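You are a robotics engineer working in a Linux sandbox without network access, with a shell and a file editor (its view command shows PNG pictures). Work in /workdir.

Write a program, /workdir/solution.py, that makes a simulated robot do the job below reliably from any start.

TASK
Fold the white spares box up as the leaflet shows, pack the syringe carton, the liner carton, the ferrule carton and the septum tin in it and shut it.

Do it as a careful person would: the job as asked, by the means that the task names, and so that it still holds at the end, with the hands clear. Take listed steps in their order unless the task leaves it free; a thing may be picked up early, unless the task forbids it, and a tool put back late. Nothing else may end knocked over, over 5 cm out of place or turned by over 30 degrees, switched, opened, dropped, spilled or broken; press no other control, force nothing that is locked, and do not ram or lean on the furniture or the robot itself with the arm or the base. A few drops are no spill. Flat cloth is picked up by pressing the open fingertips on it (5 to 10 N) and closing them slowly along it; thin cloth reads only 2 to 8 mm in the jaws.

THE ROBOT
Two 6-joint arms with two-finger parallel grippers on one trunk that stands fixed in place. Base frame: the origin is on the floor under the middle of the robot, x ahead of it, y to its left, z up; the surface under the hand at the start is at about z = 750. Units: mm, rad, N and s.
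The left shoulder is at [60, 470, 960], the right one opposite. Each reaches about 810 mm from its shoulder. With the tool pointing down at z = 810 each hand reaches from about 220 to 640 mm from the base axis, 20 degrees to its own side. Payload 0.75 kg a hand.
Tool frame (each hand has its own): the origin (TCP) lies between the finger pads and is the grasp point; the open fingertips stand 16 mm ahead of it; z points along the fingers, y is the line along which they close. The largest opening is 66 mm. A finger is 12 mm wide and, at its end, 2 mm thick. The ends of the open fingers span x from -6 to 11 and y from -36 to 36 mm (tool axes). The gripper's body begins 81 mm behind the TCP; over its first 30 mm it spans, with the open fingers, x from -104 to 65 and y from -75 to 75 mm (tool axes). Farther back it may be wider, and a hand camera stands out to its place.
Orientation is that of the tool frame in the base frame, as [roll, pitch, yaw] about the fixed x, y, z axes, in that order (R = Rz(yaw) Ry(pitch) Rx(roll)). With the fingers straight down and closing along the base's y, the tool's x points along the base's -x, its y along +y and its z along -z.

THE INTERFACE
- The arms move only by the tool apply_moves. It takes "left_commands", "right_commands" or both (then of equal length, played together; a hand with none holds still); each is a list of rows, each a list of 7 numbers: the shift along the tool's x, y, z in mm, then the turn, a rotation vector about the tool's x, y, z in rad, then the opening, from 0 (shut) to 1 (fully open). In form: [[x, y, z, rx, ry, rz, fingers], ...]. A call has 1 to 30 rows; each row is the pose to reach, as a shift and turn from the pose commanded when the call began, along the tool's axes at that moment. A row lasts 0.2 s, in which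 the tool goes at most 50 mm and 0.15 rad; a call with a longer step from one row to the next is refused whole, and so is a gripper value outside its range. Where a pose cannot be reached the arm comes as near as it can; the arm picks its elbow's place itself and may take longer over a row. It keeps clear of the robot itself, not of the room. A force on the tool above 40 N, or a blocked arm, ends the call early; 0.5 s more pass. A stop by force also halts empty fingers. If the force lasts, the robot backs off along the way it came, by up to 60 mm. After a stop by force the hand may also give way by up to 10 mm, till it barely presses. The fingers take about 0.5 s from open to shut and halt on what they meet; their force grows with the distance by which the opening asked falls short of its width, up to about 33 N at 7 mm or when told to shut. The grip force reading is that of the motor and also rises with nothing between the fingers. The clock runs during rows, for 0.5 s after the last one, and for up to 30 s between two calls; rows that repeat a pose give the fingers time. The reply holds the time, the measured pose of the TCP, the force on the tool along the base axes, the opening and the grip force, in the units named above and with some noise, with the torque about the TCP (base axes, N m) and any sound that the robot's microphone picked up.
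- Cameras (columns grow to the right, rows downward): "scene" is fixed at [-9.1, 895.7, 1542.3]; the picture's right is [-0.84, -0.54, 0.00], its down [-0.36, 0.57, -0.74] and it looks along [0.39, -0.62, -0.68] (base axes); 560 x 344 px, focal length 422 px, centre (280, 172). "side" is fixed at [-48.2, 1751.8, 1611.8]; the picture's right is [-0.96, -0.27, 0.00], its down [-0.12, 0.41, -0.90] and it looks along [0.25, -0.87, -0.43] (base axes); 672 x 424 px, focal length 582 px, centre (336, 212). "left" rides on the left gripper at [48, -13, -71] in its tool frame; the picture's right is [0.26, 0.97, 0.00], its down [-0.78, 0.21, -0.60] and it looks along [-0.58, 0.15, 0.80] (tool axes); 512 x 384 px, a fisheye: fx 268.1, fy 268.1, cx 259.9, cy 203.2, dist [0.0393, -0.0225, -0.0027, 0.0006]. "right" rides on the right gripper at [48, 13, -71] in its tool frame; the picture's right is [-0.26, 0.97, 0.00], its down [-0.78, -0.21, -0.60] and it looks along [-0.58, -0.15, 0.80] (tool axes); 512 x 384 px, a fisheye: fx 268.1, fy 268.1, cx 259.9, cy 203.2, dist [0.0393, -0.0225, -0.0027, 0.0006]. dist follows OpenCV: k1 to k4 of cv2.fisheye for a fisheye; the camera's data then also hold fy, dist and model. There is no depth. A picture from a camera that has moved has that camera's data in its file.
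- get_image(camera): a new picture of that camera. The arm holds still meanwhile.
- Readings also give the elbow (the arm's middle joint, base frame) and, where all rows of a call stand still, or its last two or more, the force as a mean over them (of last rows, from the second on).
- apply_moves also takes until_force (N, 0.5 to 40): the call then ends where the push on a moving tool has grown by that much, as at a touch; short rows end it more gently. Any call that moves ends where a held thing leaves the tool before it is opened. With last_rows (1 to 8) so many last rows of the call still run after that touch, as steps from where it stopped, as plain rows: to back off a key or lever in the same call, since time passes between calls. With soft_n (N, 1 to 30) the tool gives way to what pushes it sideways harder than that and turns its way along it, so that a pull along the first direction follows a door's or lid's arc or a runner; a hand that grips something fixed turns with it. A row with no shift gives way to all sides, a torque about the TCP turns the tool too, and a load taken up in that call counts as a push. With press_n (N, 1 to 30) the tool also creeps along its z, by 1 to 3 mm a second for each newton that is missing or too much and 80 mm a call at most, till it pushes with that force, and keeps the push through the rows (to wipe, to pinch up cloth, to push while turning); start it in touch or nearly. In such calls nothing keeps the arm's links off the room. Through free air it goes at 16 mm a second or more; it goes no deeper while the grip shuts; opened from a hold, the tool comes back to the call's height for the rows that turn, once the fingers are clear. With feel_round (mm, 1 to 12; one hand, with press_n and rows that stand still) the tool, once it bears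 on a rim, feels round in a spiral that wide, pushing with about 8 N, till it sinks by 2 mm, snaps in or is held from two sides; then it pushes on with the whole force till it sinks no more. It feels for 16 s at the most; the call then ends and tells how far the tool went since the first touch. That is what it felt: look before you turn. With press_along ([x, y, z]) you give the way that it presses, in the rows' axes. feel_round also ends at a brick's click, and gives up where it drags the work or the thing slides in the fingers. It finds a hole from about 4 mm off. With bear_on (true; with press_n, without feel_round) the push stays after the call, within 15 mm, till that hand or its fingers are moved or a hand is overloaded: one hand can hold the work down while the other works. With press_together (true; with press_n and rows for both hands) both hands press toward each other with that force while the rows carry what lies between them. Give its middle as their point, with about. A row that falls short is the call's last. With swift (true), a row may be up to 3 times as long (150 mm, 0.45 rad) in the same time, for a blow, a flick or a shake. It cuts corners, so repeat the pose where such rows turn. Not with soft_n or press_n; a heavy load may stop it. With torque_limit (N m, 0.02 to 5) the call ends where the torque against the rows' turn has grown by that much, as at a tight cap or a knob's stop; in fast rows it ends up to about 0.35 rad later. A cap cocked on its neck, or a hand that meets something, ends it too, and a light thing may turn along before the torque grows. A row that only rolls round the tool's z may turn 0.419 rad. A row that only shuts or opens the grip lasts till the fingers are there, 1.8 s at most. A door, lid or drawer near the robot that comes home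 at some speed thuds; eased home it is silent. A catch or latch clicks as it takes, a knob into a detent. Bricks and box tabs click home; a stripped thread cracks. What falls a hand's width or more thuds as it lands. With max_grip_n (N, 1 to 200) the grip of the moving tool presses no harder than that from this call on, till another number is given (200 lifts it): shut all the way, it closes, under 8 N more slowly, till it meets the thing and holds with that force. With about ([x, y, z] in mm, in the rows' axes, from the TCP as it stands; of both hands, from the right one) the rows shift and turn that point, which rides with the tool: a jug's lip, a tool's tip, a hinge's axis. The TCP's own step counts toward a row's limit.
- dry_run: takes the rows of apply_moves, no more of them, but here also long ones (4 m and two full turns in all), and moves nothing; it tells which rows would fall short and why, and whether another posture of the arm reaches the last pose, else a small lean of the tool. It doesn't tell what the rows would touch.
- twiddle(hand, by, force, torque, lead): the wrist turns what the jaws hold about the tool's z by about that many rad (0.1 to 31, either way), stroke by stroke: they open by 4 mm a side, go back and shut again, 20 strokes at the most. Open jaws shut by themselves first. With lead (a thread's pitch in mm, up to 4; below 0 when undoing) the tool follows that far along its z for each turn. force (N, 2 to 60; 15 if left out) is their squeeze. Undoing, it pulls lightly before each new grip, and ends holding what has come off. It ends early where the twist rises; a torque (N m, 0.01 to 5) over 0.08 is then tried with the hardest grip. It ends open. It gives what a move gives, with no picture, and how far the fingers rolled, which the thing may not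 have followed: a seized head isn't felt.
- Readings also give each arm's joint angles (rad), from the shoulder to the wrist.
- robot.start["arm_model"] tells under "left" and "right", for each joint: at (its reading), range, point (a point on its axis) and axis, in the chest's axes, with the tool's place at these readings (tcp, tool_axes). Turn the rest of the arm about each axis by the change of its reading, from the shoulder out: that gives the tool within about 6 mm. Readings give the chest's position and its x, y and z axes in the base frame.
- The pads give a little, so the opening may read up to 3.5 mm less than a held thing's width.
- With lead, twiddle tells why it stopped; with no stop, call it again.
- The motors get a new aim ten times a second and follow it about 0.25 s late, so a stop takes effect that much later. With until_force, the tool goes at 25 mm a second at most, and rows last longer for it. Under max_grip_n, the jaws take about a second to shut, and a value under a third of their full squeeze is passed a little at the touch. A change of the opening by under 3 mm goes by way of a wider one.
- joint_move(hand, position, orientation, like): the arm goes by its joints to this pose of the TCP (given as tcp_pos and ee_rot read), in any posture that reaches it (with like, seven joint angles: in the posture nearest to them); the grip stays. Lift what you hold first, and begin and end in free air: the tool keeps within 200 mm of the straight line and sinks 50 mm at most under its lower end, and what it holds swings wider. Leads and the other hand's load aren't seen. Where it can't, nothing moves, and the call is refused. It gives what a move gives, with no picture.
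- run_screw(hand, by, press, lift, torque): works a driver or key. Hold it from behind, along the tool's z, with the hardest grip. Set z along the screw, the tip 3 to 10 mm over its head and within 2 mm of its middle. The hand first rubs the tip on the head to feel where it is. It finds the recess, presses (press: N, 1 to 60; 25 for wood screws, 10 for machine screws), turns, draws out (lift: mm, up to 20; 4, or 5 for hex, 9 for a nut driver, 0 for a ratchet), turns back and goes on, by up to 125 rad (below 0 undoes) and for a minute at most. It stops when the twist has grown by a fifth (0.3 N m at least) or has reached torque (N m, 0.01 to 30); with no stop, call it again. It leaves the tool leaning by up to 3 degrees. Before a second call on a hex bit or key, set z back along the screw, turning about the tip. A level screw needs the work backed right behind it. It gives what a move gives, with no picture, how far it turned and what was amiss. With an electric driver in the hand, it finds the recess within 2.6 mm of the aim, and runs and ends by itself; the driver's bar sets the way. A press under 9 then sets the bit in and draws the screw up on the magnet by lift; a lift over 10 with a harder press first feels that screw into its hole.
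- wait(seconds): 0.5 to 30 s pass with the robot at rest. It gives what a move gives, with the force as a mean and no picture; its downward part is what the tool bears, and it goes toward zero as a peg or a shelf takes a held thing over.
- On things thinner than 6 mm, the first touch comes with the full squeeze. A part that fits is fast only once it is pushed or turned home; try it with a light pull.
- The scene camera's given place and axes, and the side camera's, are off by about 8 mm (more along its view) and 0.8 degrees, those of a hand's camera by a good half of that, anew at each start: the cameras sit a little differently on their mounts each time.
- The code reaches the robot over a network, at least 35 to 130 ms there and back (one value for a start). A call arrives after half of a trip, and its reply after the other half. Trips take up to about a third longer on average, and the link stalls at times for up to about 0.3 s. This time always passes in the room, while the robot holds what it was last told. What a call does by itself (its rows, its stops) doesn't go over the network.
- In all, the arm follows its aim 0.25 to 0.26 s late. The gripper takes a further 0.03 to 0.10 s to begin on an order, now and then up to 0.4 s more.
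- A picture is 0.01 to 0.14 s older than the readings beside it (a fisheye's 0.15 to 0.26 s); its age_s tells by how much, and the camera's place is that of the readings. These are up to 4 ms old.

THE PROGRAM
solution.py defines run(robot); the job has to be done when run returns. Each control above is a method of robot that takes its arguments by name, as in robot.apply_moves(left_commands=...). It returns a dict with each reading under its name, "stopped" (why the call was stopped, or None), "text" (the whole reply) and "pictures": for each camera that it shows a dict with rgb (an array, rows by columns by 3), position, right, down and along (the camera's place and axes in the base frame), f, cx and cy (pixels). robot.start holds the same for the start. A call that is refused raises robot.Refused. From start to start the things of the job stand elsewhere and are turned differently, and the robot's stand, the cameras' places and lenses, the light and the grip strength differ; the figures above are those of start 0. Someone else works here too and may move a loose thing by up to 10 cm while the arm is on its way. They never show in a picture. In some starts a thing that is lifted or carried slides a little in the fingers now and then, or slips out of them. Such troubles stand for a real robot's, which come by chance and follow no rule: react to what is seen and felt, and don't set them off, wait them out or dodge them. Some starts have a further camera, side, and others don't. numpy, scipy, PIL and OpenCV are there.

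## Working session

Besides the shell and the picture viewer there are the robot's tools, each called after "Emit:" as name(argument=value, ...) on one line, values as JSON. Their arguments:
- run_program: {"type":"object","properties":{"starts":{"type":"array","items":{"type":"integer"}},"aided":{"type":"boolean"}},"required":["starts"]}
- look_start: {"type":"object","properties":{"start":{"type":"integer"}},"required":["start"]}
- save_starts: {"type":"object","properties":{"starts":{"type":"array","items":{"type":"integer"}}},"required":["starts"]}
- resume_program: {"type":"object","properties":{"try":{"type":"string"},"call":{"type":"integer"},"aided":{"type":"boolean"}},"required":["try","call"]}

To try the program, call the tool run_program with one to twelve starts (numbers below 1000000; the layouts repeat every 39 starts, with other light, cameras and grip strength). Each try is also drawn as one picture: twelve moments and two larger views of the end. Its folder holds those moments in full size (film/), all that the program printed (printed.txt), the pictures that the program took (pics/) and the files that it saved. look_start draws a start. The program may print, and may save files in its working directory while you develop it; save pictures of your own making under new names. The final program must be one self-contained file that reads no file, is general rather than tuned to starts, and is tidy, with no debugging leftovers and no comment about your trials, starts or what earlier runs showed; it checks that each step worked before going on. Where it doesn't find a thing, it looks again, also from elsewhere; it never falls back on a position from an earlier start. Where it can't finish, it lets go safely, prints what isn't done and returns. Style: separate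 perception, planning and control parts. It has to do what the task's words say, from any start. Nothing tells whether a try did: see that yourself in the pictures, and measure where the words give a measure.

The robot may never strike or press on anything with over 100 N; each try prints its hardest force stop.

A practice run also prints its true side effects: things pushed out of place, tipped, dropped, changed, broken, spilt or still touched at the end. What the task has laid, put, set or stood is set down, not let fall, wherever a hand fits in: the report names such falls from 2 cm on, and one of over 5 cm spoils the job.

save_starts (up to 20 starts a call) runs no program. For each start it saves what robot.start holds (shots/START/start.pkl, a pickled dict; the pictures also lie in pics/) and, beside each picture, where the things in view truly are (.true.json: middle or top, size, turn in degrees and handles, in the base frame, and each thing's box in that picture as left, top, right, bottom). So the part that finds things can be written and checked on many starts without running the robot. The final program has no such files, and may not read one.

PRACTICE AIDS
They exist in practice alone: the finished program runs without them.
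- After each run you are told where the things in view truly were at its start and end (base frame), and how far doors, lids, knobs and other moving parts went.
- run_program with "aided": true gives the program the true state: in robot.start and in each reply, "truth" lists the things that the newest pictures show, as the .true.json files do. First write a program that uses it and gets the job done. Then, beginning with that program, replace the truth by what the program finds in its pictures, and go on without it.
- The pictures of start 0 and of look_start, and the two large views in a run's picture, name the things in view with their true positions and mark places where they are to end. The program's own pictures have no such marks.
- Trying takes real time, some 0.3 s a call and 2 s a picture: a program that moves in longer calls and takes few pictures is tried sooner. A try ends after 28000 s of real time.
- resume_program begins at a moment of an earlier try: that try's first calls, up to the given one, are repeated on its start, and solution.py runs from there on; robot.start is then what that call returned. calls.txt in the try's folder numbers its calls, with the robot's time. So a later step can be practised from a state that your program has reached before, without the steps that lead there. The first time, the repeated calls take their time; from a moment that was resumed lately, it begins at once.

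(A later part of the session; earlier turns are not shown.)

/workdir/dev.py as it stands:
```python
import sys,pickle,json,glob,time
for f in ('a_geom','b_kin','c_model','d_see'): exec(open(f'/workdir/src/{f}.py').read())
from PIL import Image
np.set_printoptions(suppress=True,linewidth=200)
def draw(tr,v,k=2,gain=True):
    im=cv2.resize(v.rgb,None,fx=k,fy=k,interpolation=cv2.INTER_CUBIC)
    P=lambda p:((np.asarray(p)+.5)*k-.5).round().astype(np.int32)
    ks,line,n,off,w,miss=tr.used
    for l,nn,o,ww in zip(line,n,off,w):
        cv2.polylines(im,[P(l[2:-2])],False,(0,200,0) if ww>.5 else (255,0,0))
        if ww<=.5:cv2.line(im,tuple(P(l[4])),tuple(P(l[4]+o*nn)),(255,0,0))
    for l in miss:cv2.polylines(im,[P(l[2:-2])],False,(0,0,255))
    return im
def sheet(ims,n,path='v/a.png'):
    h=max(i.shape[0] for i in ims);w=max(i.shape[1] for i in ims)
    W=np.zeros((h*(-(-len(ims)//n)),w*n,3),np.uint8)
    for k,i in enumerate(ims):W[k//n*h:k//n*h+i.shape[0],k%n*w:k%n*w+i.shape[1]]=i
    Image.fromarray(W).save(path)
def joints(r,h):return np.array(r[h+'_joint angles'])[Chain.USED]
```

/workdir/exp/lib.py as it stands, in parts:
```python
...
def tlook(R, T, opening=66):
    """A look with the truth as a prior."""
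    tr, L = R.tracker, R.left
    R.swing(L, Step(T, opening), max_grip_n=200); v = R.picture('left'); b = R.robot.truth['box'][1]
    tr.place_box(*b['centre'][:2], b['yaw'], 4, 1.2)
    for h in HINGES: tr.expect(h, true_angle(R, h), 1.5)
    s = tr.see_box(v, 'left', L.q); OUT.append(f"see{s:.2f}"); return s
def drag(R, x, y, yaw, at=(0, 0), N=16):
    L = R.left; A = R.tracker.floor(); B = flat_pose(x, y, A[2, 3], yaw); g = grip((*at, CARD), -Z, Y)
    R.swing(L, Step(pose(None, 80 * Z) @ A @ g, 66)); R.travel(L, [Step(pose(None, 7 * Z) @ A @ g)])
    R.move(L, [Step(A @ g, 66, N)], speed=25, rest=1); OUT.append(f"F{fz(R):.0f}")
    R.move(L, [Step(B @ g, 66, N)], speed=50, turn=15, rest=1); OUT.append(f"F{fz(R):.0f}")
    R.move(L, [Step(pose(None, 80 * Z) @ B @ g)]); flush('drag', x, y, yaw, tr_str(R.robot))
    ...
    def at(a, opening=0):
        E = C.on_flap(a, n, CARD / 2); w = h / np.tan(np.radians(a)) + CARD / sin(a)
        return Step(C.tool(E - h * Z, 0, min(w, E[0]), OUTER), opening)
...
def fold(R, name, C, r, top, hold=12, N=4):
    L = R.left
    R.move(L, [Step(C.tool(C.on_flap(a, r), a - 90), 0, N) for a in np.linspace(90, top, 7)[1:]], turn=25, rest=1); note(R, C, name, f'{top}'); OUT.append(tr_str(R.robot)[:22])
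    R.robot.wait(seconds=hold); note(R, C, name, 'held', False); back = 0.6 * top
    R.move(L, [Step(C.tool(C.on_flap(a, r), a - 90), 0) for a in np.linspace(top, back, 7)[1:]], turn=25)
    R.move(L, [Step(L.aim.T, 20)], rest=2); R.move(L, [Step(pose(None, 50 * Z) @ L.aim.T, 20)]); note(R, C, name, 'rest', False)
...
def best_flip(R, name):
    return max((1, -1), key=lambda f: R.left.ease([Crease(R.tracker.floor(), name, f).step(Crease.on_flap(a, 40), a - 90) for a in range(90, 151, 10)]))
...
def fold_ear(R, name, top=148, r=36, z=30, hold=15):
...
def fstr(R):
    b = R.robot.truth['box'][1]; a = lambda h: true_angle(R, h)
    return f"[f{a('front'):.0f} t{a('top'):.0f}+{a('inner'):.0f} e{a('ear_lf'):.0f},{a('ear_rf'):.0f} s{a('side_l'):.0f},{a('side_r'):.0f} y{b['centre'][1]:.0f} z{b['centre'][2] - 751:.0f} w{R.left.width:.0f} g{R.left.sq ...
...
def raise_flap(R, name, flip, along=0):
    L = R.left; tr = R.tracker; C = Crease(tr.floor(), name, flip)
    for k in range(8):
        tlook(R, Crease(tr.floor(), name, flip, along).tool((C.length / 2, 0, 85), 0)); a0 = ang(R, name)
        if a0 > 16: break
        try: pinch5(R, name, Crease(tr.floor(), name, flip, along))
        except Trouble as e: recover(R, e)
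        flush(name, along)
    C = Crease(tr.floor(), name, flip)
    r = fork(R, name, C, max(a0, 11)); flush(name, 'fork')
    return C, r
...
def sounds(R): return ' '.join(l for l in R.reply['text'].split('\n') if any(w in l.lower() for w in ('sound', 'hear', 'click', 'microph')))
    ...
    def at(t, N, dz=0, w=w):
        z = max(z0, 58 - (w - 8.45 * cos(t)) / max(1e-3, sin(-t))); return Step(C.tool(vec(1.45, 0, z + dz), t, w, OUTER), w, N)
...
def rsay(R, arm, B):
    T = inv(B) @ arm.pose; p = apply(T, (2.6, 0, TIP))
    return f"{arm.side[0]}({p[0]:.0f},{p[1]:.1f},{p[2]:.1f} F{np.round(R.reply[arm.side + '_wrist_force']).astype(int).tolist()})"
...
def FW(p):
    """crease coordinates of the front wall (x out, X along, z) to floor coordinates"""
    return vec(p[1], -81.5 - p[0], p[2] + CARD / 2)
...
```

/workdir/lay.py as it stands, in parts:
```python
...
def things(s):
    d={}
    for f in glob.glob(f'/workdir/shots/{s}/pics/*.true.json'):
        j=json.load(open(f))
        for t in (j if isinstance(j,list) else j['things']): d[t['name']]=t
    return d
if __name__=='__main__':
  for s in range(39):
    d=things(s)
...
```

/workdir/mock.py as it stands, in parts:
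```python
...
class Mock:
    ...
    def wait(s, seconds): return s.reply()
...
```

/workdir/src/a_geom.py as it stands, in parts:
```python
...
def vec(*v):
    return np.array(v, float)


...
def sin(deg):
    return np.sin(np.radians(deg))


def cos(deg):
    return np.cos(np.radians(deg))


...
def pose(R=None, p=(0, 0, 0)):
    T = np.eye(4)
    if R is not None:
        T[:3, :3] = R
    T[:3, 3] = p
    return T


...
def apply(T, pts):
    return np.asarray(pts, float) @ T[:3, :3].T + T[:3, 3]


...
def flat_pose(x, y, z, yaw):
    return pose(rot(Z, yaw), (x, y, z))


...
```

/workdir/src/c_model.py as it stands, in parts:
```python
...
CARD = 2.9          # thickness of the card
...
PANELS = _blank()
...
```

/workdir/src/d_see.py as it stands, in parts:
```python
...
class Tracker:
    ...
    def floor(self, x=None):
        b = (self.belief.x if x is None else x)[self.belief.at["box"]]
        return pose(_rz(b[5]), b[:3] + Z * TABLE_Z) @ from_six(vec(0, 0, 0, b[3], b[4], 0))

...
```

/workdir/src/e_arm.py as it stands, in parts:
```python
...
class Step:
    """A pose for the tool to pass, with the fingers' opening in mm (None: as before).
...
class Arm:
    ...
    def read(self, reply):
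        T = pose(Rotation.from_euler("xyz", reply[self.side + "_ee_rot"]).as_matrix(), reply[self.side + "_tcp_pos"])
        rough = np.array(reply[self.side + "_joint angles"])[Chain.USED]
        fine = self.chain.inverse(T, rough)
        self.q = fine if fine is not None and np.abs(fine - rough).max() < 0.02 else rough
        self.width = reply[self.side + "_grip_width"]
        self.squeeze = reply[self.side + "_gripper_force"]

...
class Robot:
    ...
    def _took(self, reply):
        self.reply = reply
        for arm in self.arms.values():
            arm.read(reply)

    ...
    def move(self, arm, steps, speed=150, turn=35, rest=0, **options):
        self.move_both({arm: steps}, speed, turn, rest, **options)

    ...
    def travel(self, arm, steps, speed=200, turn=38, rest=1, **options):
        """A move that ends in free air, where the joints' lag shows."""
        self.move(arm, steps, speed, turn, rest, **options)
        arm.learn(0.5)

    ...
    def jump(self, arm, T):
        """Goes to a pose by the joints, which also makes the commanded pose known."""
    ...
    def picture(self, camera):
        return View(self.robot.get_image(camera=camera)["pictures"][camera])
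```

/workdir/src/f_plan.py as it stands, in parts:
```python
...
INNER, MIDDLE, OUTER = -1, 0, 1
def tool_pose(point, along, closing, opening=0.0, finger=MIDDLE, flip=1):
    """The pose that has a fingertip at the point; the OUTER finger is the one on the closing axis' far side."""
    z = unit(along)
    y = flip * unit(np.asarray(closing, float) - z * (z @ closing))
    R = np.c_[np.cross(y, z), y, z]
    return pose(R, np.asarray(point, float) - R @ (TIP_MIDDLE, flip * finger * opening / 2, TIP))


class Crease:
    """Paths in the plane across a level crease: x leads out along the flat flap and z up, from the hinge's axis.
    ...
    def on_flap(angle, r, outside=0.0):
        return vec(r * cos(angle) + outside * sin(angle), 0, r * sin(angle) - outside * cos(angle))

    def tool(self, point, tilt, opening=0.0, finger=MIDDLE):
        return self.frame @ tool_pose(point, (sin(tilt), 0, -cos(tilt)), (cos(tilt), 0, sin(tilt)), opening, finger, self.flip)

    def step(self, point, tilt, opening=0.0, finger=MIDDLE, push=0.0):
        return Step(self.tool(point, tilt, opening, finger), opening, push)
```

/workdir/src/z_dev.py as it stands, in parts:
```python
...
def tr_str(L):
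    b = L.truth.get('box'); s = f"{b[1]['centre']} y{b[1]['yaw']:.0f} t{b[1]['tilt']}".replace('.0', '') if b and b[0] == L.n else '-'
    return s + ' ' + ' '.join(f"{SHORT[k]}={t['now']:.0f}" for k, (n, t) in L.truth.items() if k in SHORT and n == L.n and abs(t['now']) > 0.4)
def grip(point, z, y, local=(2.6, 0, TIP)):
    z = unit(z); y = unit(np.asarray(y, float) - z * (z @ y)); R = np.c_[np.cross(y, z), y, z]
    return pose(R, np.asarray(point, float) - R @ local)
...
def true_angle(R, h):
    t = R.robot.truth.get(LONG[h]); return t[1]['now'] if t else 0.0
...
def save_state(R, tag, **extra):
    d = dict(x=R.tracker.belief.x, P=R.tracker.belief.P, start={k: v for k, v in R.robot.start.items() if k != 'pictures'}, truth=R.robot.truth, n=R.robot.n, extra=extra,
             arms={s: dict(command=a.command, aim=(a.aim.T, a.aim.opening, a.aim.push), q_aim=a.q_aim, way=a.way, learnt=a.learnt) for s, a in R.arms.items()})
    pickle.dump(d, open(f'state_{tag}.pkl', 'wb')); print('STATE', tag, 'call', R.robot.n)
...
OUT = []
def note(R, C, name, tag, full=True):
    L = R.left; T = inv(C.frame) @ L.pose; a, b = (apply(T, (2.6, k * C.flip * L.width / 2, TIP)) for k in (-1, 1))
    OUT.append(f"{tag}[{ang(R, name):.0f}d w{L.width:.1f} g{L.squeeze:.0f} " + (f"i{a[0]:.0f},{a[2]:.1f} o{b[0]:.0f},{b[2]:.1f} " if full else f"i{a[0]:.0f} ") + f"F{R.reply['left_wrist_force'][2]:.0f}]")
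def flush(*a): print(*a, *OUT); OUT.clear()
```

```bash
cd /workdir; cat $(ls -d runs/* | tail -1)/more.txt
```

```text
[f90 t54+120 e90,90 s88,88 y245 z2 w13 g2 F2] [f90 t53+120 e90,90 s88,88 y244 z2 w13 g2 F2]r(-56,-69.6,68.2 F[-10, -17, 5])
N0[f90 t53+120 e90,90 s88,88 y244 z2 w13 g2 F2]r(-54,-68.0,57.6 F[-3, -9, 5])
N10[f90 t53+120 e90,90 s88,88 y245 z1 w13 g2 F1]r(-54,-67.7,55.6 F[4, 4, 7])
N20[f90 t53+120 e90,90 s88,88 y245 z0 w13 g1 F1]r(-54,-67.7,55.4 F[-4, -9, 13])
N20[f90 t57+117 e90,90 s88,88 y245 z0 w13 g0 F2]r(-54,-66.9,55.3 F[-6, -17, 16])
N22[f90 t61+114 e90,90 s88,88 y246 z0 w13 g1 F2]r(-53,-64.1,54.5 F[-8, -18, 18])
N24[f90 t66+111 e90,90 s88,88 y247 z0 w13 g0 F2]r(-53,-60.7,53.4 F[-9, -19, 18])
N28[f90 t68+110 e90,90 s88,88 y249 z0 w13 g1 F2]r(-53,-57.6,53.3 F[-10, -22, 21])
STATE home call 404
sq[f90 t69+111 e90,90 s88,88 y249 z0 w8 g33 F1] [f90 t69+112 e90,90 s88,88 y243 z1 w8 g33 F2] [f85 t43+90 e89,90 s88,88 y230 z1 w50 g0 F-5]
STATE end call 407
```

```bash
cd /workdir; cat > exp/e32.py <<'E'
RESUME = '/workdir/runs/055_start0/state_home.pkl'
def experiment(R):
    tr, L, Rt = R.tracker, R.left, R.right; flip = R.extra['flip']; B = tr.floor(); tau = -48; XR = -55
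    v = lambda y, z, w, N=0: Step(B @ tool_pose((48, y, z), (-.4, 0, -1), Y, flip=1), w, N)
    a = vec(0, -sin(tau), -cos(tau)); c = vec(0, -cos(tau), sin(tau))
    def rt(x, z, w=0, N=0): return Step(B @ tool_pose(FW(vec(x, XR, z)), a, c, flip=-1), w, N)
    for k in range(3):
        R._took(R.robot.wait(seconds=4)); OUT.append(fstr(R) + rsay(R, Rt, B) + sounds(R)); flush()
    for x, z, N in ((-26, 50, 36), (-27, 50, 44), (-29, 50, 50)):
        R.move(Rt, [rt(x, z, 1, N)], speed=20, rest=2); OUT.append(f"N{N}" + fstr(R) + rsay(R, Rt, B) + sounds(R))
        R._took(R.robot.wait(seconds=4)); OUT.append(fstr(R) + sounds(R)); flush()
    R.picture('left'); save_state(R, 'home', flip=flip)
    R.move(L, [v(-78.1, 13, 0, 6)], rest=4); OUT.append('sq' + fstr(R) + sounds(R))
    R.move(Rt, [rt(-16, 70, 1), rt(30, 100, 1)], speed=60); OUT.append(fstr(R))
    R.move(L, [v(-78, 16, 50)], rest=2); OUT.append(fstr(R)); flush()
    save_state(R, 'end', flip=flip)
E
./mk e32
```

```text
ok
```

Emit:
resume_program(try="055_start0", call=404, aided=true)

```text
start 0: the program ran to its end; ended at 795 s after 13 calls; force stops 0; side effects: spares inner is still touched; picture: runs/056_start0/film.png
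truly, at the start (base frame, mm): white spares box middle [412.0, 257.0, 751.0], turned 0.0 degrees; syringe carton middle [466.0, -183.0, 764.0], turned -121.0 degrees; white spares box inside top [412.0, 259.0, 753.0], turned 0.0 degrees; liner carton middle [404.0, -131.0, 763.0], turned -126.0 degrees; ferrule carton middle [351.0, -59.0, 763.0], turned -119.0 degrees; septum tin middle [304.0, -132.0, 764.0], turned -123.0 degrees; grey picking tray middle [392.0, -135.0, 756.0], turned -123.0 degrees; white spares box left side middle [294.0, 257.0, 751.0], turned to 0.0 degrees (shut 90.0, open 0.0); white spares box front wall middle [413.0, 149.0, 751.0], turned to -0.0 degrees (shut 90.0, open 0.0); white spares box left front ear middle [295.0, 149.0, 751.0], turned to -0.0 degrees (shut 90.0, open 0.0); white spares box wall top middle [413.0, 119.0, 751.0], turned to -0.0 degrees (shut 90.0, open 0.0); white spares box inner wall middle [413.0, 90.0, 751.0], turned to -0.0 degrees (shut 90.0, open 0.0); white spares box back wall middle [412.0, 366.0, 751.0], turned to -0.0 degrees (shut 90.0, open 0.0); white spares box left back ear middle [294.0, 364.0, 751.0], turned to 0.0 degrees (shut 90.0, open 0.0); headspace cap middle [605.0, -64.0, 821.0], turned -90.0 degrees; white spares box right side middle [530.0, 258.0, 751.0], turned to 0.0 degrees (shut 90.0, open 0.0)
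truly, at the end (base frame, mm): white spares box middle [368.0, 234.0, 751.0], turned 1.0 degrees; syringe carton middle [466.0, -183.0, 764.0], turned -121.0 degrees; white spares box inside top [368.0, 235.0, 753.0], turned 1.0 degrees; liner carton middle [404.0, -131.0, 763.0], turned -126.0 degrees; ferrule carton middle [351.0, -59.0, 763.0], turned -119.0 degrees; septum tin middle [304.0, -132.0, 764.0], turned -123.0 degrees; white spares box inner wall middle [369.0, 172.0, 792.0], turned to 90.9 degrees (shut 90.0, open 0.0); white spares box wall top middle [370.0, 151.0, 807.0], turned to 45.6 degrees (shut 90.0, open 0.0); white spares box front wall middle [370.0, 150.0, 778.0], turned to 86.0 degrees (shut 90.0, open 0.0); white spares box right side middle [460.0, 236.0, 778.0], turned to 87.5 degrees (shut 90.0, open 0.0); white spares box left front ear middle [306.0, 153.0, 779.0], turned to 89.2 degrees (shut 90.0, open 0.0); white spares box left side middle [275.0, 231.0, 778.0], turned to 87.6 degrees (shut 90.0, open 0.0); white spares box right back ear middle [429.0, 317.0, 779.0], turned to 83.4 degrees (shut 90.0, open 0.0); vial cap middle [604.0, 200.0, 782.0], turned -90.0 degrees; sample vial middle [604.0, 200.0, 768.0], turned -90.0 degrees; white spares box back wall middle [365.0, 342.0, 751.0], turned to -0.0 degrees (shut 90.0, open 0.0)
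truly, parts that move: white spares box left side turns from 90 (shut) to 0 (open) degrees: 0 at the start, 0 to 88.4 on the way, 87.6 at the end; white spares box front wall turns from 90 (shut) to 0 (open) degrees: -0 at the start, -0 to 90.6 on the way, 86 at the end; white spares box left front ear turns from 90 (shut) to 0 (open) degrees: -0 at the start, -0 to 90.2 on the way, 89.2 at the end; white spares box wall top turns from 90 (shut) to 0 (open) degrees: -0 at the start, -0 to 70 on the way, 45.6 at the end; white spares box inner wall turns from 90 (shut) to 0 (open) degrees: -0 at the start, -0 to 123.3 on the way, 90.9 at the end; white spares box back wall turns from 90 (shut) to 0 (open) degrees: -0 at the start, -0 to -0 on the way, -0 at the end; white spares box left back ear turns from 90 (shut) to 0 (open) degrees: 0 at the start, 0 to 76.6 on the way, 76.6 at the end; white spares box right side turns from 90 (shut) to 0 (open) degrees: 0 at the start, 0 to 88.4 on the way, 87.5 at the end
```

```bash
cd /workdir; cat $(ls -d runs/* | tail -1)/more.txt
```

```text
[f90 t68+110 e90,90 s88,88 y249 z0 w13 g1 F3]r(-52,-57.2,53.2 F[-6, -17, 20])
[f90 t68+110 e90,90 s88,88 y249 z0 w13 g0 F3]r(-52,-57.0,53.1 F[-5, -13, 21])
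[f90 t68+110 e90,90 s88,88 y249 z0 w13 g1 F3]r(-52,-56.7,53.0 F[-4, -10, 20])
N36[f90 t69+110 e90,90 s88,88 y249 z0 w13 g0 F1]r(-52,-56.5,53.0 F[8, 8, 24]) [f90 t69+110 e90,90 s88,88 y250 z0 w13 g1 F2]
N44[f90 t69+110 e90,90 s88,88 y250 z0 w13 g0 F2]r(-52,-56.6,53.1 F[-5, -11, 26]) [f90 t69+110 e90,90 s88,88 y250 z0 w13 g1 F1]
N50[f90 t69+110 e90,90 s88,88 y250 z0 w13 g1 F2]r(-52,-56.0,52.9 F[-3, -12, 31]) [f90 t69+110 e90,90 s88,88 y250 z0 w13 g1 F1]
STATE home call 414
sq[f90 t70+110 e90,90 s88,88 y250 z0 w8 g33 F2] [f90 t69+111 e90,90 s88,88 y243 z0 w8 g33 F2] [f86 t46+91 e89,90 s88,88 y234 z0 w50 g0 F-7]
STATE end call 417
```

```bash
cd /workdir; ls runs/056_start0/pics; python3 - <<'E'
import pickle,json,glob
seen={}
for f in glob.glob('shots/0/**/*.true.json',recursive=True)+glob.glob('shots/3/**/*.true.json',recursive=True):
    d=json.load(open(f))
    for t in (d if isinstance(d,list) else d.get('things',[])):
        if 'box' in t['name'] and t['name'] not in seen: seen[t['name']]=1; print({k:v for k,v in t.items() if k not in('box',)})
log=pickle.load(open('runs/056_start0/log.pkl','rb'))
for k,a,r in log[-6:-3]:
    print(k,[(t['name'][17:],t['centre'],t.get('now')) for t in r.get('truth',[]) if 'box' in t['name']])
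E
```

```text
463_left.json
463_left.png
474_left.json
474_left.png
{'name': 'white spares box', 'centre': [412.0, 257.0, 751.0], 'size': [183.0, 163.0, 3.0], 'yaw': 0.0, 'tilt': 0, 'foot_top_z': [750.0, 753.0]}
{'name': 'white spares box inside', 'top': [412.0, 259.0, 753.0], 'size': [156.0, 126.0], 'yaw': 0.0}
{'name': 'white spares box left side', 'centre': [294.0, 257.0, 751.0], 'moves': 'turns', 'axis': [0.0, 1.0, 0.0], 'pivot': [321.0, 257.0, 751.0], 'now': 0.0, 'shut_open': [90.0, 0.0]}
{'name': 'white spares box front wall', 'centre': [413.0, 149.0, 751.0], 'moves': 'turns', 'axis': [-1.0, 0.0, 0.0], 'pivot': [413.0, 176.0, 751.0], 'now': -0.0, 'shut_open': [90.0, 0.0]}
{'name': 'white spares box left front ear', 'centre': [295.0, 149.0, 751.0], 'handles': [[305.0, 127.0, 751.0]], 'moves': 'turns', 'axis': [-1.0, 0.0, 0.0], 'pivot': [294.0, 179.0, 751.0], 'now': -0.0, 'shut_open': [90.0, 0.0]}
{'name': 'white spares box wall top', 'centre': [413.0, 119.0, 751.0], 'moves': 'turns', 'axis': [-1.0, 0.0, 0.0], 'pivot': [413.0, 123.0, 751.0], 'now': -0.0, 'shut_open': [90.0, 0.0]}
{'name': 'white spares box inner wall', 'centre': [413.0, 90.0, 751.0], 'handles': [[413.0, 72.0, 751.0]], 'moves': 'turns', 'axis': [-1.0, 0.0, 0.0], 'pivot': [413.0, 116.0, 751.0], 'now': -0.0, 'shut_open': [90.0, 0.0]}
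{'name': 'white spares box back wall', 'centre': [412.0, 366.0, 751.0], 'moves': 'turns', 'axis': [1.0, 0.0, 0.0], 'pivot': [412.0, 339.0, 751.0], 'now': -0.0, 'shut_open': [90.0, 0.0]}
{'name': 'white spares box left back ear', 'centre': [294.0, 364.0, 751.0], 'handles': [[304.0, 387.0, 751.0]], 'moves': 'turns', 'axis': [1.0, 0.0, 0.0], 'pivot': [293.0, 335.0, 751.0], 'now': 0.0, 'shut_open': [90.0, 0.0]}
{'name': 'white spares box right side', 'centre': [530.0, 258.0, 751.0], 'moves': 'turns', 'axis': [0.0, -1.0, 0.0], 'pivot': [504.0, 258.0, 751.0], 'now': 0.0, 'shut_open': [90.0, 0.0]}
{'name': 'white spares box right front ear', 'centre': [499.0, 96.0, 751.0], 'handles': [[493.0, 74.0, 751.0]], 'moves': 'turns', 'axis': [-1.0, 0.07, 0.0], 'pivot': [502.0, 125.0, 751.0], 'now': -0.0, 'shut_open': [90.0, 0.0]}Traceback (most recent call last):
  File "<stdin>", line 9, in <module>
KeyError: 'centre'
```

```bash
cd /workdir; python3 - <<'E'
import pickle,cv2,numpy as np
log=pickle.load(open('runs/056_start0/log.pkl','rb'))
for k,a,r in log[-7:-2]:
    print(k,[(t['name'][17:],t.get('centre'),t.get('pivot'),t.get('now')) for t in r.get('truth',[]) if 'wall' in t['name'] and 'back' not in t['name']])
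a=cv2.imread('runs/056_start0/pics/474_left.png'); cv2.imwrite('v/a.png',cv2.resize(a,None,fx=2.2,fy=2.2,interpolation=cv2.INTER_CUBIC))
E
```

```text
wait [('wall top', [371.0, 172.0, 806.0], [371.0, 168.0, 804.0], 68.9), ('inner wall', [371.0, 175.0, 781.0], [371.0, 175.0, 807.0], 109.5), ('front wall', [371.0, 168.0, 778.0], [371.0, 168.0, 751.0], 90.3)]
apply_moves [('wall top', [371.0, 172.0, 806.0], [371.0, 169.0, 804.0], 68.6), ('inner wall', [371.0, 175.0, 781.0], [371.0, 175.0, 807.0], 109.8), ('front wall', [371.0, 168.0, 778.0], [371.0, 168.0, 751.0], 90.5)]
wait [('wall top', [371.0, 172.0, 806.0], [371.0, 169.0, 804.0], 68.6), ('inner wall', [371.0, 176.0, 781.0], [371.0, 175.0, 807.0], 109.8), ('front wall', [371.0, 168.0, 778.0], [371.0, 168.0, 751.0], 90.5)]
get_image [('wall top', [371.0, 172.0, 806.0], [371.0, 169.0, 804.0], 68.6), ('inner wall', [371.0, 176.0, 781.0], [371.0, 175.0, 807.0], 109.8), ('front wall', [371.0, 168.0, 778.0], [371.0, 168.0, 751.0], 90.5)]
apply_moves [('wall top', [371.0, 172.0, 806.0], [371.0, 169.0, 804.0], 70.0), ('inner wall', [371.0, 175.0, 781.0], [371.0, 175.0, 807.0], 110.1), ('front wall', [371.0, 169.0, 778.0], [371.0, 168.0, 751.0], 90.4)]
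```

View /workdir/v/a.png

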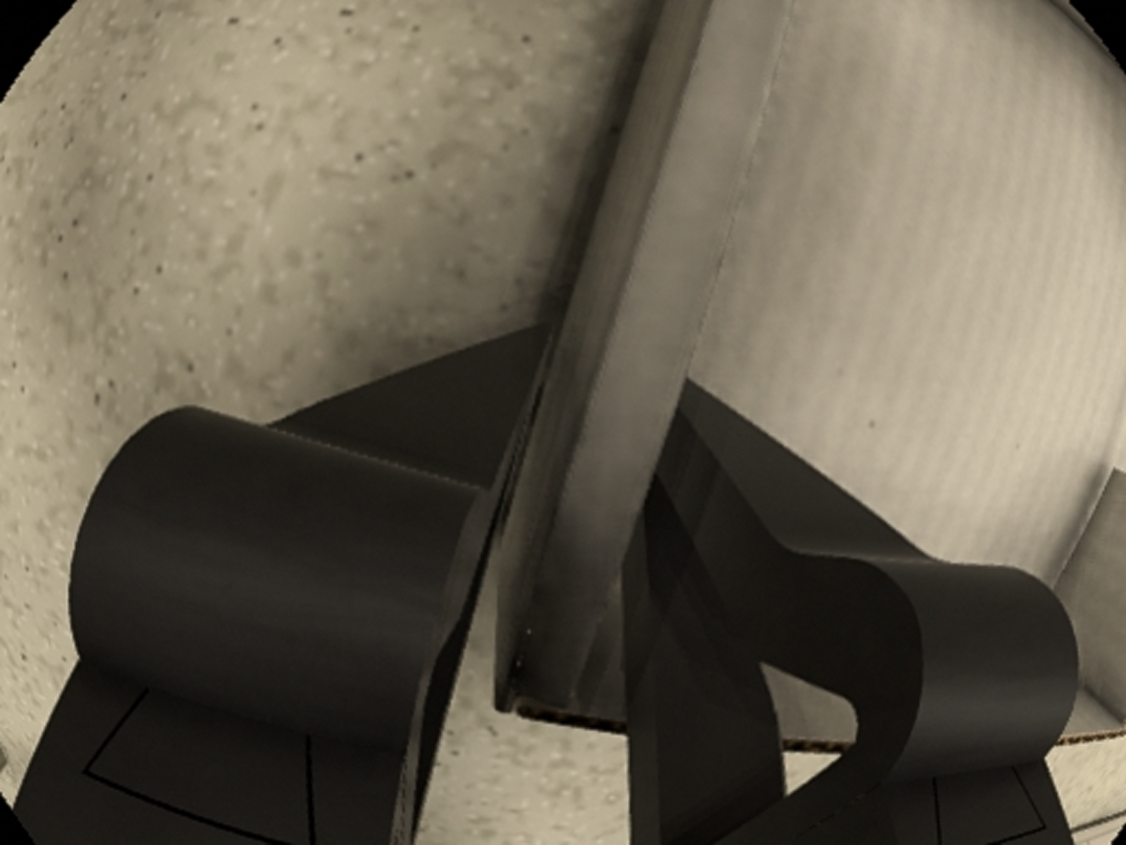

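```bash
cd /workdir; cat > exp/e33.py <<'E'
RESUME = '/workdir/runs/056_start0/state_home.pkl'
def experiment(R):
    tr, L, Rt = R.tracker, R.left, R.right; flip = R.extra['flip']; B = tr.floor(); tau = -48; XR = -55
    v = lambda y, z, w, N=0: Step(B @ tool_pose((48, y, z), (-.4, 0, -1), Y, flip=1), w, N)
    a = vec(0, -sin(tau), -cos(tau)); c = vec(0, -cos(tau), sin(tau))
    def rt(x, z, w=0, N=0): return Step(B @ tool_pose(FW(vec(x, XR, z)), a, c, flip=-1), w, N)
    fine = lambda: ' '.join(f"{true_angle(R, h):.1f}" for h in ('front', 'top', 'inner', 'side_l', 'side_r', 'ear_lf', 'ear_rf')) + f" w{L.width} g{L.squeeze} " + sounds(R)
    for w in (11, 10, 9, 8, 7, 10, 5, 9):
        R.move(L, [v(-78.1, 13, w, 8)], rest=6); print(w, fine(), rsay(R, Rt, B))
    save_state(R, 'home', flip=flip)
    R.move(L, [v(-78, 16, 50)], rest=2); print(fine())
E
./mk e33
```

```text
ok
```

Emit:
resume_program(try="056_start0", call=414, aided=true)

```text
start 0: the program ran to its end; ended at 807 s after 9 calls; force stops 0; side effects: spares roll is still touched; picture: runs/057_start0/film.png
truly, at the start (base frame, mm): white spares box middle [412.0, 257.0, 751.0], turned 0.0 degrees; syringe carton middle [466.0, -183.0, 764.0], turned -121.0 degrees; white spares box inside top [412.0, 259.0, 753.0], turned 0.0 degrees; liner carton middle [404.0, -131.0, 763.0], turned -126.0 degrees; ferrule carton middle [351.0, -59.0, 763.0], turned -119.0 degrees; septum tin middle [304.0, -132.0, 764.0], turned -123.0 degrees; grey picking tray middle [392.0, -135.0, 756.0], turned -123.0 degrees; white spares box left side middle [294.0, 257.0, 751.0], turned to 0.0 degrees (shut 90.0, open 0.0); white spares box front wall middle [413.0, 149.0, 751.0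], turned to -0.0 degrees (shut 90.0, open 0.0); white spares box left front ear middle [295.0, 149.0, 751.0], turned to -0.0 degrees (shut 90.0, open 0.0); white spares box wall top middle [413.0, 119.0, 751.0], turned to -0.0 degrees (shut 90.0, open 0.0); white spares box inner wall middle [413.0, 90.0, 751.0], turned to -0.0 degrees (shut 90.0, open 0.0); white spares box back wall middle [412.0, 366.0, 751.0], turned to -0.0 degrees (shut 90.0, open 0.0); white spares box left back ear middle [294.0, 364.0, 751.0], turned to 0.0 degrees (shut 90.0, open 0.0); headspace cap middle [605.0, -64.0, 821.0], turned -90.0 degrees; white spares box right side middle [530.0, 258.0, 751.0], turned to 0.0 degrees (shut 90.0, open 0.0)
truly, at the end (base frame, mm): white spares box middle [372.0, 250.0, 752.0], turned -1.0 degrees; syringe carton middle [466.0, -183.0, 764.0], turned -121.0 degrees; white spares box inside top [372.0, 251.0, 753.0], turned -1.0 degrees; liner carton middle [404.0, -131.0, 763.0], turned -126.0 degrees; ferrule carton middle [351.0, -59.0, 763.0], turned -119.0 degrees; septum tin middle [304.0, -132.0, 764.0], turned -123.0 degrees; white spares box left front ear middle [308.0, 172.0, 779.0], turned to 89.8 degrees (shut 90.0, open 0.0); white spares box wall top middle [371.0, 172.0, 805.0], turned to 83.1 degrees (shut 90.0, open 0.0); white spares box inner wall middle [371.0, 175.0, 779.0], turned to 97.4 degrees (shut 90.0, open 0.0); white spares box front wall middle [371.0, 168.0, 778.0], turned to 90.3 degrees (shut 90.0, open 0.0); white spares box right side middle [464.0, 248.0, 778.0], turned to 89.0 degrees (shut 90.0, open 0.0); white spares box left side middle [280.0, 251.0, 778.0], turned to 89.0 degrees (shut 90.0, open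 0.0); white spares box left back ear middle [310.0, 336.0, 779.0], turned to 76.6 degrees (shut 90.0, open 0.0); white spares box right back ear middle [436.0, 330.0, 779.0], turned to 83.4 degrees (shut 90.0, open 0.0); vial cap middle [604.0, 200.0, 782.0], turned -90.0 degrees; sample vial middle [604.0, 200.0, 768.0], turned -90.0 degrees
truly, parts that move: white spares box left side turns from 90 (shut) to 0 (open) degrees: 0 at the start, 0 to 89 on the way, 89 at the end; white spares box front wall turns from 90 (shut) to 0 (open) degrees: -0 at the start, -0 to 90.5 on the way, 90.3 at the end; white spares box left front ear turns from 90 (shut) to 0 (open) degrees: -0 at the start, -0 to 90.2 on the way, 89.8 at the end; white spares box wall top turns from 90 (shut) to 0 (open) degrees: -0 at the start, -0 to 83.1 on the way, 83.1 at the end; white spares box inner wall turns from 90 (shut) to 0 (open) degrees: -0 at the start, -0 to 110 on the way, 97.4 at the end; white spares box back wall turns from 90 (shut) to 0 (open) degrees: -0 at the start, -0 to -0 on the way, -0 at the end; white spares box left back ear turns from 90 (shut) to 0 (open) degrees: 0 at the start, 0 to 76.6 on the way, 76.6 at the end; white spares box right side turns from 90 (shut) to 0 (open) degrees: 0 at the start, 0 to 89 on the way, 89 at the end
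```

```bash
cd /workdir; cat $(ls -d runs/* | tail -1)/more.txt
```

```text
11 90.5 68.7 109.7 88.3 88.3 90.1 89.9 w11.4 g1.6  r(-52,-55.5,52.8 F[-2, -12, 32])
10 90.5 68.7 109.7 88.3 88.3 90.2 89.9 w10.7 g1.8  r(-52,-55.4,52.9 F[-2, -10, 31])
9 90.5 68.7 109.8 88.3 88.3 90.2 89.9 w9.7 g14.8  r(-52,-55.2,52.9 F[-2, -8, 32])
8 90.5 68.7 110.0 88.3 88.3 90.2 89.9 w9.5 g14.2  r(-52,-55.1,52.9 F[-1, -8, 32])
7 90.3 73.3 106.9 88.5 88.5 89.8 89.9 w9.1 g12.1  r(-52,-55.0,52.7 F[0, -6, 30])
10 90.0 81.8 98.6 88.9 88.9 89.6 89.9 w10.2 g0.6 heard: click, click r(-52,-54.9,51.4 F[0, -5, 29])
5 90.0 81.9 98.6 88.9 88.9 89.6 89.9 w8.9 g21.4  r(-52,-54.7,51.4 F[0, -6, 29])
9 90.2 82.5 97.9 88.9 88.9 89.8 89.9 w9.5 g4.4  r(-52,-54.6,51.3 F[0, -4, 28])
STATE home call 422
90.3 83.0 97.4 89.0 89.0 89.8 89.9 w49.5 g0.1 
```

```bash
cd /workdir; cat >> exp/lib.py <<'E'
def flatten(R, name, C, a0, r=31, top=178, hold=10, N=6):
    L = R.left; at = lambda a, N=0, out=CARD / 2: C.step(C.on_flap(a, r, out), 0, 66, OUTER, N)
    x0 = max(C.length * cos(a0), 0) + 9
    R.travel(L, [C.step((x0, 0, C.length + 15), 0, 66, OUTER), C.step((x0, 0, r), 0, 66, OUTER)], speed=80)
    for part in ((90, 105, 120), (135, 150, 165)):
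        R.move(L, [at(a) for a in part], speed=40); note(R, C, name, f'{part[-1]}', False)
    R.move(L, [at(top - 3, N)], speed=30, rest=2); note(R, C, name, 'flat'); OUT.append(tr_str(R.robot)[:22])
    R._took(R.robot.wait(seconds=hold)); note(R, C, name, 'held', False)
    R.move(L, [at(a) for a in (160, 140, 120, 100)] + [C.step((10, 0, r + 5), 0, 66, OUTER), C.step((12, 0, C.length + 20), 0, 66, OUTER)], speed=60); note(R, C, name, 'rest', False); flush(name)
E
cat > exp/e34.py <<'E'
RESUME = '/workdir/runs/057_start0/state_home.pkl'
def experiment(R):
    tr, L, Rt = R.tracker, R.left, R.right; B = tr.floor()
    v = lambda y, z, w, N=0: Step(B @ tool_pose((48, y, z), (-.4, 0, -1), Y, flip=1), w, N)
    R.move(L, [v(-78, 16, 40)], rest=2); R.move(L, [v(-78, 100, 40)])
    R.move(Rt, [Step(pose(None, 20 * Z) @ Rt.aim.T), Step(pose(None, (0, -200, 150)) @ Rt.aim.T)]); OUT.append(fstr(R)); flush()
    R.jump(L, L.aim.T)
    tlook(R, B @ grip((0, 0, 130), -Z, Y)); drag(R, 397, 245, -3, N=20)
    tlook(R, tr.floor() @ grip((0, 100, 130), -Z, Y)); fold_ear(R, 'ear_lb', 150, hold=10)
    save_state(R, 'locked')
    for name in ('wing_r', 'wing_l', 'flap'):
        flip = best_flip(R, name); along = {'wing_r': 18, 'wing_l': -18, 'flap': 0}[name]
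        C, r = raise_flap(R, name, flip, along); C = Crease(tr.floor(), name, flip, along) if 0 else C
        fold(R, name, C, r, 140, hold=3); flush(name)
        tlook(R, Crease(tr.floor(), name, flip).tool((0, 0, 100), 0)); C = Crease(tr.floor(), name, flip, along)
        flatten(R, name, C, true_angle(R, name)); save_state(R, name, flip=flip)
E
sed -i 's/^    C = Crease(tr.floor(), name, flip)\n    r = fork/XX/' exp/lib.py; python3 - <<'E'
s=open('/workdir/exp/lib.py').read(); s=s.replace("    C = Crease(tr.floor(), name, flip)\n    r = fork","    C = Crease(tr.floor(), name, flip, along)\n    r = fork"); open('/workdir/exp/lib.py','w').write(s)
E
./mk e34
```

```text
ok
```

Emit:
resume_program(try="057_start0", call=422, aided=true)

```text
start 0: the program ran to its end; ended at 974 s after 145 calls; force stops 0; side effects: none; picture: runs/058_start0/film.png
truly, at the start (base frame, mm): white spares box middle [412.0, 257.0, 751.0], turned 0.0 degrees; syringe carton middle [466.0, -183.0, 764.0], turned -121.0 degrees; white spares box inside top [412.0, 259.0, 753.0], turned 0.0 degrees; liner carton middle [404.0, -131.0, 763.0], turned -126.0 degrees; ferrule carton middle [351.0, -59.0, 763.0], turned -119.0 degrees; septum tin middle [304.0, -132.0, 764.0], turned -123.0 degrees; grey picking tray middle [392.0, -135.0, 756.0], turned -123.0 degrees; white spares box left side middle [294.0, 257.0, 751.0], turned to 0.0 degrees (shut 90.0, open 0.0); white spares box front wall middle [413.0, 149.0, 751.0], turned to -0.0 degrees (shut 90.0, open 0.0); white spares box left front ear middle [295.0, 149.0, 751.0], turned to -0.0 degrees (shut 90.0, open 0.0); white spares box wall top middle [413.0, 119.0, 751.0], turned to -0.0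 degrees (shut 90.0, open 0.0); white spares box inner wall middle [413.0, 90.0, 751.0], turned to -0.0 degrees (shut 90.0, open 0.0); white spares box back wall middle [412.0, 366.0, 751.0], turned to -0.0 degrees (shut 90.0, open 0.0); white spares box left back ear middle [294.0, 364.0, 751.0], turned to 0.0 degrees (shut 90.0, open 0.0); headspace cap middle [605.0, -64.0, 821.0], turned -90.0 degrees; white spares box right side middle [530.0, 258.0, 751.0], turned to 0.0 degrees (shut 90.0, open 0.0)
truly, at the end (base frame, mm): white spares box middle [342.0, 220.0, 752.0], turned -20.0 degrees; syringe carton middle [466.0, -183.0, 764.0], turned -121.0 degrees; white spares box inside top [342.0, 222.0, 753.0], turned -20.0 degrees; liner carton middle [404.0, -131.0, 763.0], turned -126.0 degrees; ferrule carton middle [351.0, -59.0, 763.0], turned -119.0 degrees; septum tin middle [304.0, -132.0, 764.0], turned -123.0 degrees; white spares box right lid wing middle [515.0, 386.0, 752.0], turned to 1.3 degrees (shut 90.0, open 0.0); white spares box lid middle [413.0, 419.0, 751.0], turned to 0.1 degrees (shut 90.0, open 0.0); white spares box lid flap middle [446.0, 512.0, 752.0], turned to 0.4 degrees (shut 90.0, open 0.0); white spares box right back ear middle [428.0, 276.0, 779.0], turned to 83.3 degrees (shut 90.0, open 0.0); white spares box back wall middle [378.0, 322.0, 752.0], turned to -0.2 degrees (shut 90.0, open 0.0); leaflet middle [677.0, 509.0, 883.0], turned -91.0 degrees; white spares box left lid wing middle [313.0, 458.0, 752.0], turned to 0.8 degrees (shut 90.0, open 0.0); white spares box left back ear middle [311.0, 326.0, 779.0], turned to 67.1 degrees (shut 90.0, open 0.0); vial cap middle [604.0, 200.0, 782.0], turned -90.0 degrees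; white spares box right side middle [428.0, 189.0, 778.0], turned to 88.9 degrees (shut 90.0, open 0.0)
truly, parts that move: white spares box left side turns from 90 (shut) to 0 (open) degrees: 0 at the start, 0 to 89.5 on the way, 89.2 at the end; white spares box front wall turns from 90 (shut) to 0 (open) degrees: -0 at the start, -0 to 90.5 on the way, 89.5 at the end; white spares box left front ear turns from 90 (shut) to 0 (open) degrees: -0 at the start, -0 to 90.2 on the way, 89.6 at the end; white spares box wall top turns from 90 (shut) to 0 (open) degrees: -0 at the start, -0 to 83.6 on the way, 82.6 at the end; white spares box inner wall turns from 90 (shut) to 0 (open) degrees: -0 at the start, -0 to 110 on the way, 96.5 at the end; white spares box back wall turns from 90 (shut) to 0 (open) degrees: -0 at the start, -0.4 to 0.1 on the way, -0.2 at the end; white spares box left back ear turns from 90 (shut) to 0 (open) degrees: 0 at the start, 0 to 128.3 on the way, 67.1 at the end; white spares box right side turns from 90 (shut) to 0 (open) degrees: 0 at the start, 0 to 89 on the way, 88.9 at the end
```

```bash
cd /workdir; cat $(ls -d runs/* | tail -1)/more.txt
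```

```text
[f90 t83+96 e90,90 s89,89 y248 z1 w40 g0 F-6]
drag 397 245 -3 [391, 250, 751] y-1 t0 side_l=89 front=90 ear_lf=90 top=83 inner=96 ear_lb=77 side_r=89 ear_rb=83 see0.94 F22 F22
ear_lb -1 -> [354, 219, 752] y-24 t0 side_l=89 ear_lf=90 top=83 inner=96 ear_lb=67 side_r=89 ear_rb=83 see0.94 see0.96 w1.8 g33.0 [390, 250, 751] y-1 t0 side_l=89 ear_lf=90 top=83 inner=96 ear_lb=76 side_r=89 ear_rb=83 101:100 [389, 250, 751] y-1  126:121 [382, 244, 752] y-5  150:128 [355, 220, 752] y-22
STATE locked call 446
wing_r 18 see0.93 N23 F21 m1.3 t-1.5 s1.1[1d w54.5 g6 i-11,0.6 o43,-0.5 F20] TR the left arm cannot reach [520. 392. 779.]
wing_r 18 see0.98 N23 F23 m1.3 t-1.5 s1.0[3d w57.8 g19 i-12,0.8 o46,-0.5 F21] TR the left arm cannot reach [512. 396. 780.]
wing_r 18 see0.98 N30 F20 m1.1 t-2.5 s0.9[2d w56.3 g13 i-10,0.6 o46,-1.2 F19] TR the left arm cannot reach [511. 396. 780.]
wing_r 18 see1.00 N31 F20 m0.9 t-2.0 s1.0[3d w57.4 g16 i-11,0.7 o46,-1.0 F20] TR the left arm cannot reach [507. 398. 780.]
wing_r 18 see1.00 N30 F22 m1.2 t-2.0 s1.0[2d w57.3 g17 i-11,0.8 o46,-0.9 F21] TR the left arm cannot reach [502. 400. 780.]
wing_r 18 see1.00 N34 F21 m1.2 t-2.0 s1.1[2d w58.1 g20 i-12,0.5 o46,-1.0 F23] TR the left arm cannot reach [501. 401. 780.]
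wing_r 18 see1.00 N32 F20 m0.9 t-2.0 s1.1[3d w57.7 g17 i-12,0.4 o46,-1.4 F22] TR the left arm cannot reach [499. 402. 781.]
wing_r 18 see0.98 N27 F21 m1.1 t-2.0 s1.0[2d w55.1 g10 i-11,0.8 o44,-1.0 F20] TR the left arm cannot reach [499. 402. 780.]
wing_r fork met[1d w0.0 g23 i26,3.9 o26,3.9 F3] f[1d w0.0 g24 i33 F-7] f[1d w0.0 g24 i25 F-6] f[1d w0.0 g23 i2 F-5]
TROUBLE the left arm cannot reach [474. 411. 798.]
```

```bash
cd /workdir; cat lay.py | head -30; cat > an17.py <<'E'
import numpy as np,cv2
exec(open('lay.py').read().split('\nfor ')[0].split('\nif __name__')[0])
exec(open('dev.py').read())
tiles=[]
for s in range(39):
    th=things(s); th=list(th.values()) if isinstance(th,dict) else th
    im=np.full((250,165,3),255,np.uint8); P=lambda p:(np.array([(p[0]-100)/4,(700-p[1])/4])).round().astype(int)
    for t in th:
        if 'centre' not in t or 'size' not in t: continue
        c=t['centre']; a,b=t['size'][:2]; T=flat_pose(c[0],c[1],0,t.get('yaw',0))
        if t['name']=='white spares box':
            for p in PANELS.values(): cv2.polylines(im,[np.array([P(q) for q in apply(T,np.c_[p.outline,np.zeros(len(p.outline))])])],True,(200,100,0))
        else:
            col=(0,0,255) if 'tray' in t['name'] else (0,150,0) if any(k in t['name'] for k in('carton','tin')) else (0,0,0)
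            cv2.polylines(im,[np.array([P(q) for q in apply(T,[(-a/2,-b/2,0),(a/2,-b/2,0),(a/2,b/2,0),(-a/2,b/2,0)])])],True,col)
    cv2.circle(im,tuple(P((60,-470))),int(750/4),(180,180,180)); cv2.line(im,tuple(P((170,700))),tuple(P((170,-300))),(200,200,200))
    cv2.putText(im,str(s),(2,12),0,0.45,(0,0,0)); im[:,-1]=0; im[-1]=0; tiles.append(im)
tiles.append(tiles[0]*0)
cv2.imwrite('v/a.png',np.vstack([np.hstack(tiles[i:i+10]) for i in range(0,40,10)]))
E
python3 an17.py
```

```text
import json,glob,numpy as np
def things(s):
    d={}
    for f in glob.glob(f'/workdir/shots/{s}/pics/*.true.json'):
        j=json.load(open(f))
        for t in (j if isinstance(j,list) else j['things']): d[t['name']]=t
    return d
if __name__=='__main__':
  for s in range(39):
    d=things(s)
    b=d.get('white spares box');t=d.get('grey picking tray') or {'centre':[0,0],'yaw':0}
    its=[d[k]['centre'][:2] if k in d else None for k in ('syringe carton','liner carton','ferrule carton','septum tin')]
    print(s,[int(v) for v in b['centre'][:2]],int(b['yaw']),'tray',[int(v) for v in t['centre'][:2]],int(t['yaw']),'dL',int(np.hypot(b['centre'][0]-60,b['centre'][1]-470)),'dR',int(np.hypot(b['centre'][0]-60,b['centre'][1]+470)),'itemsL',max([int(np.hypot(p[0]-60,p[1]-470)) for p in its if p]),'R',max([int(np.hypot(p[0]-60,p[1]+470)) for p in its if p]))
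```

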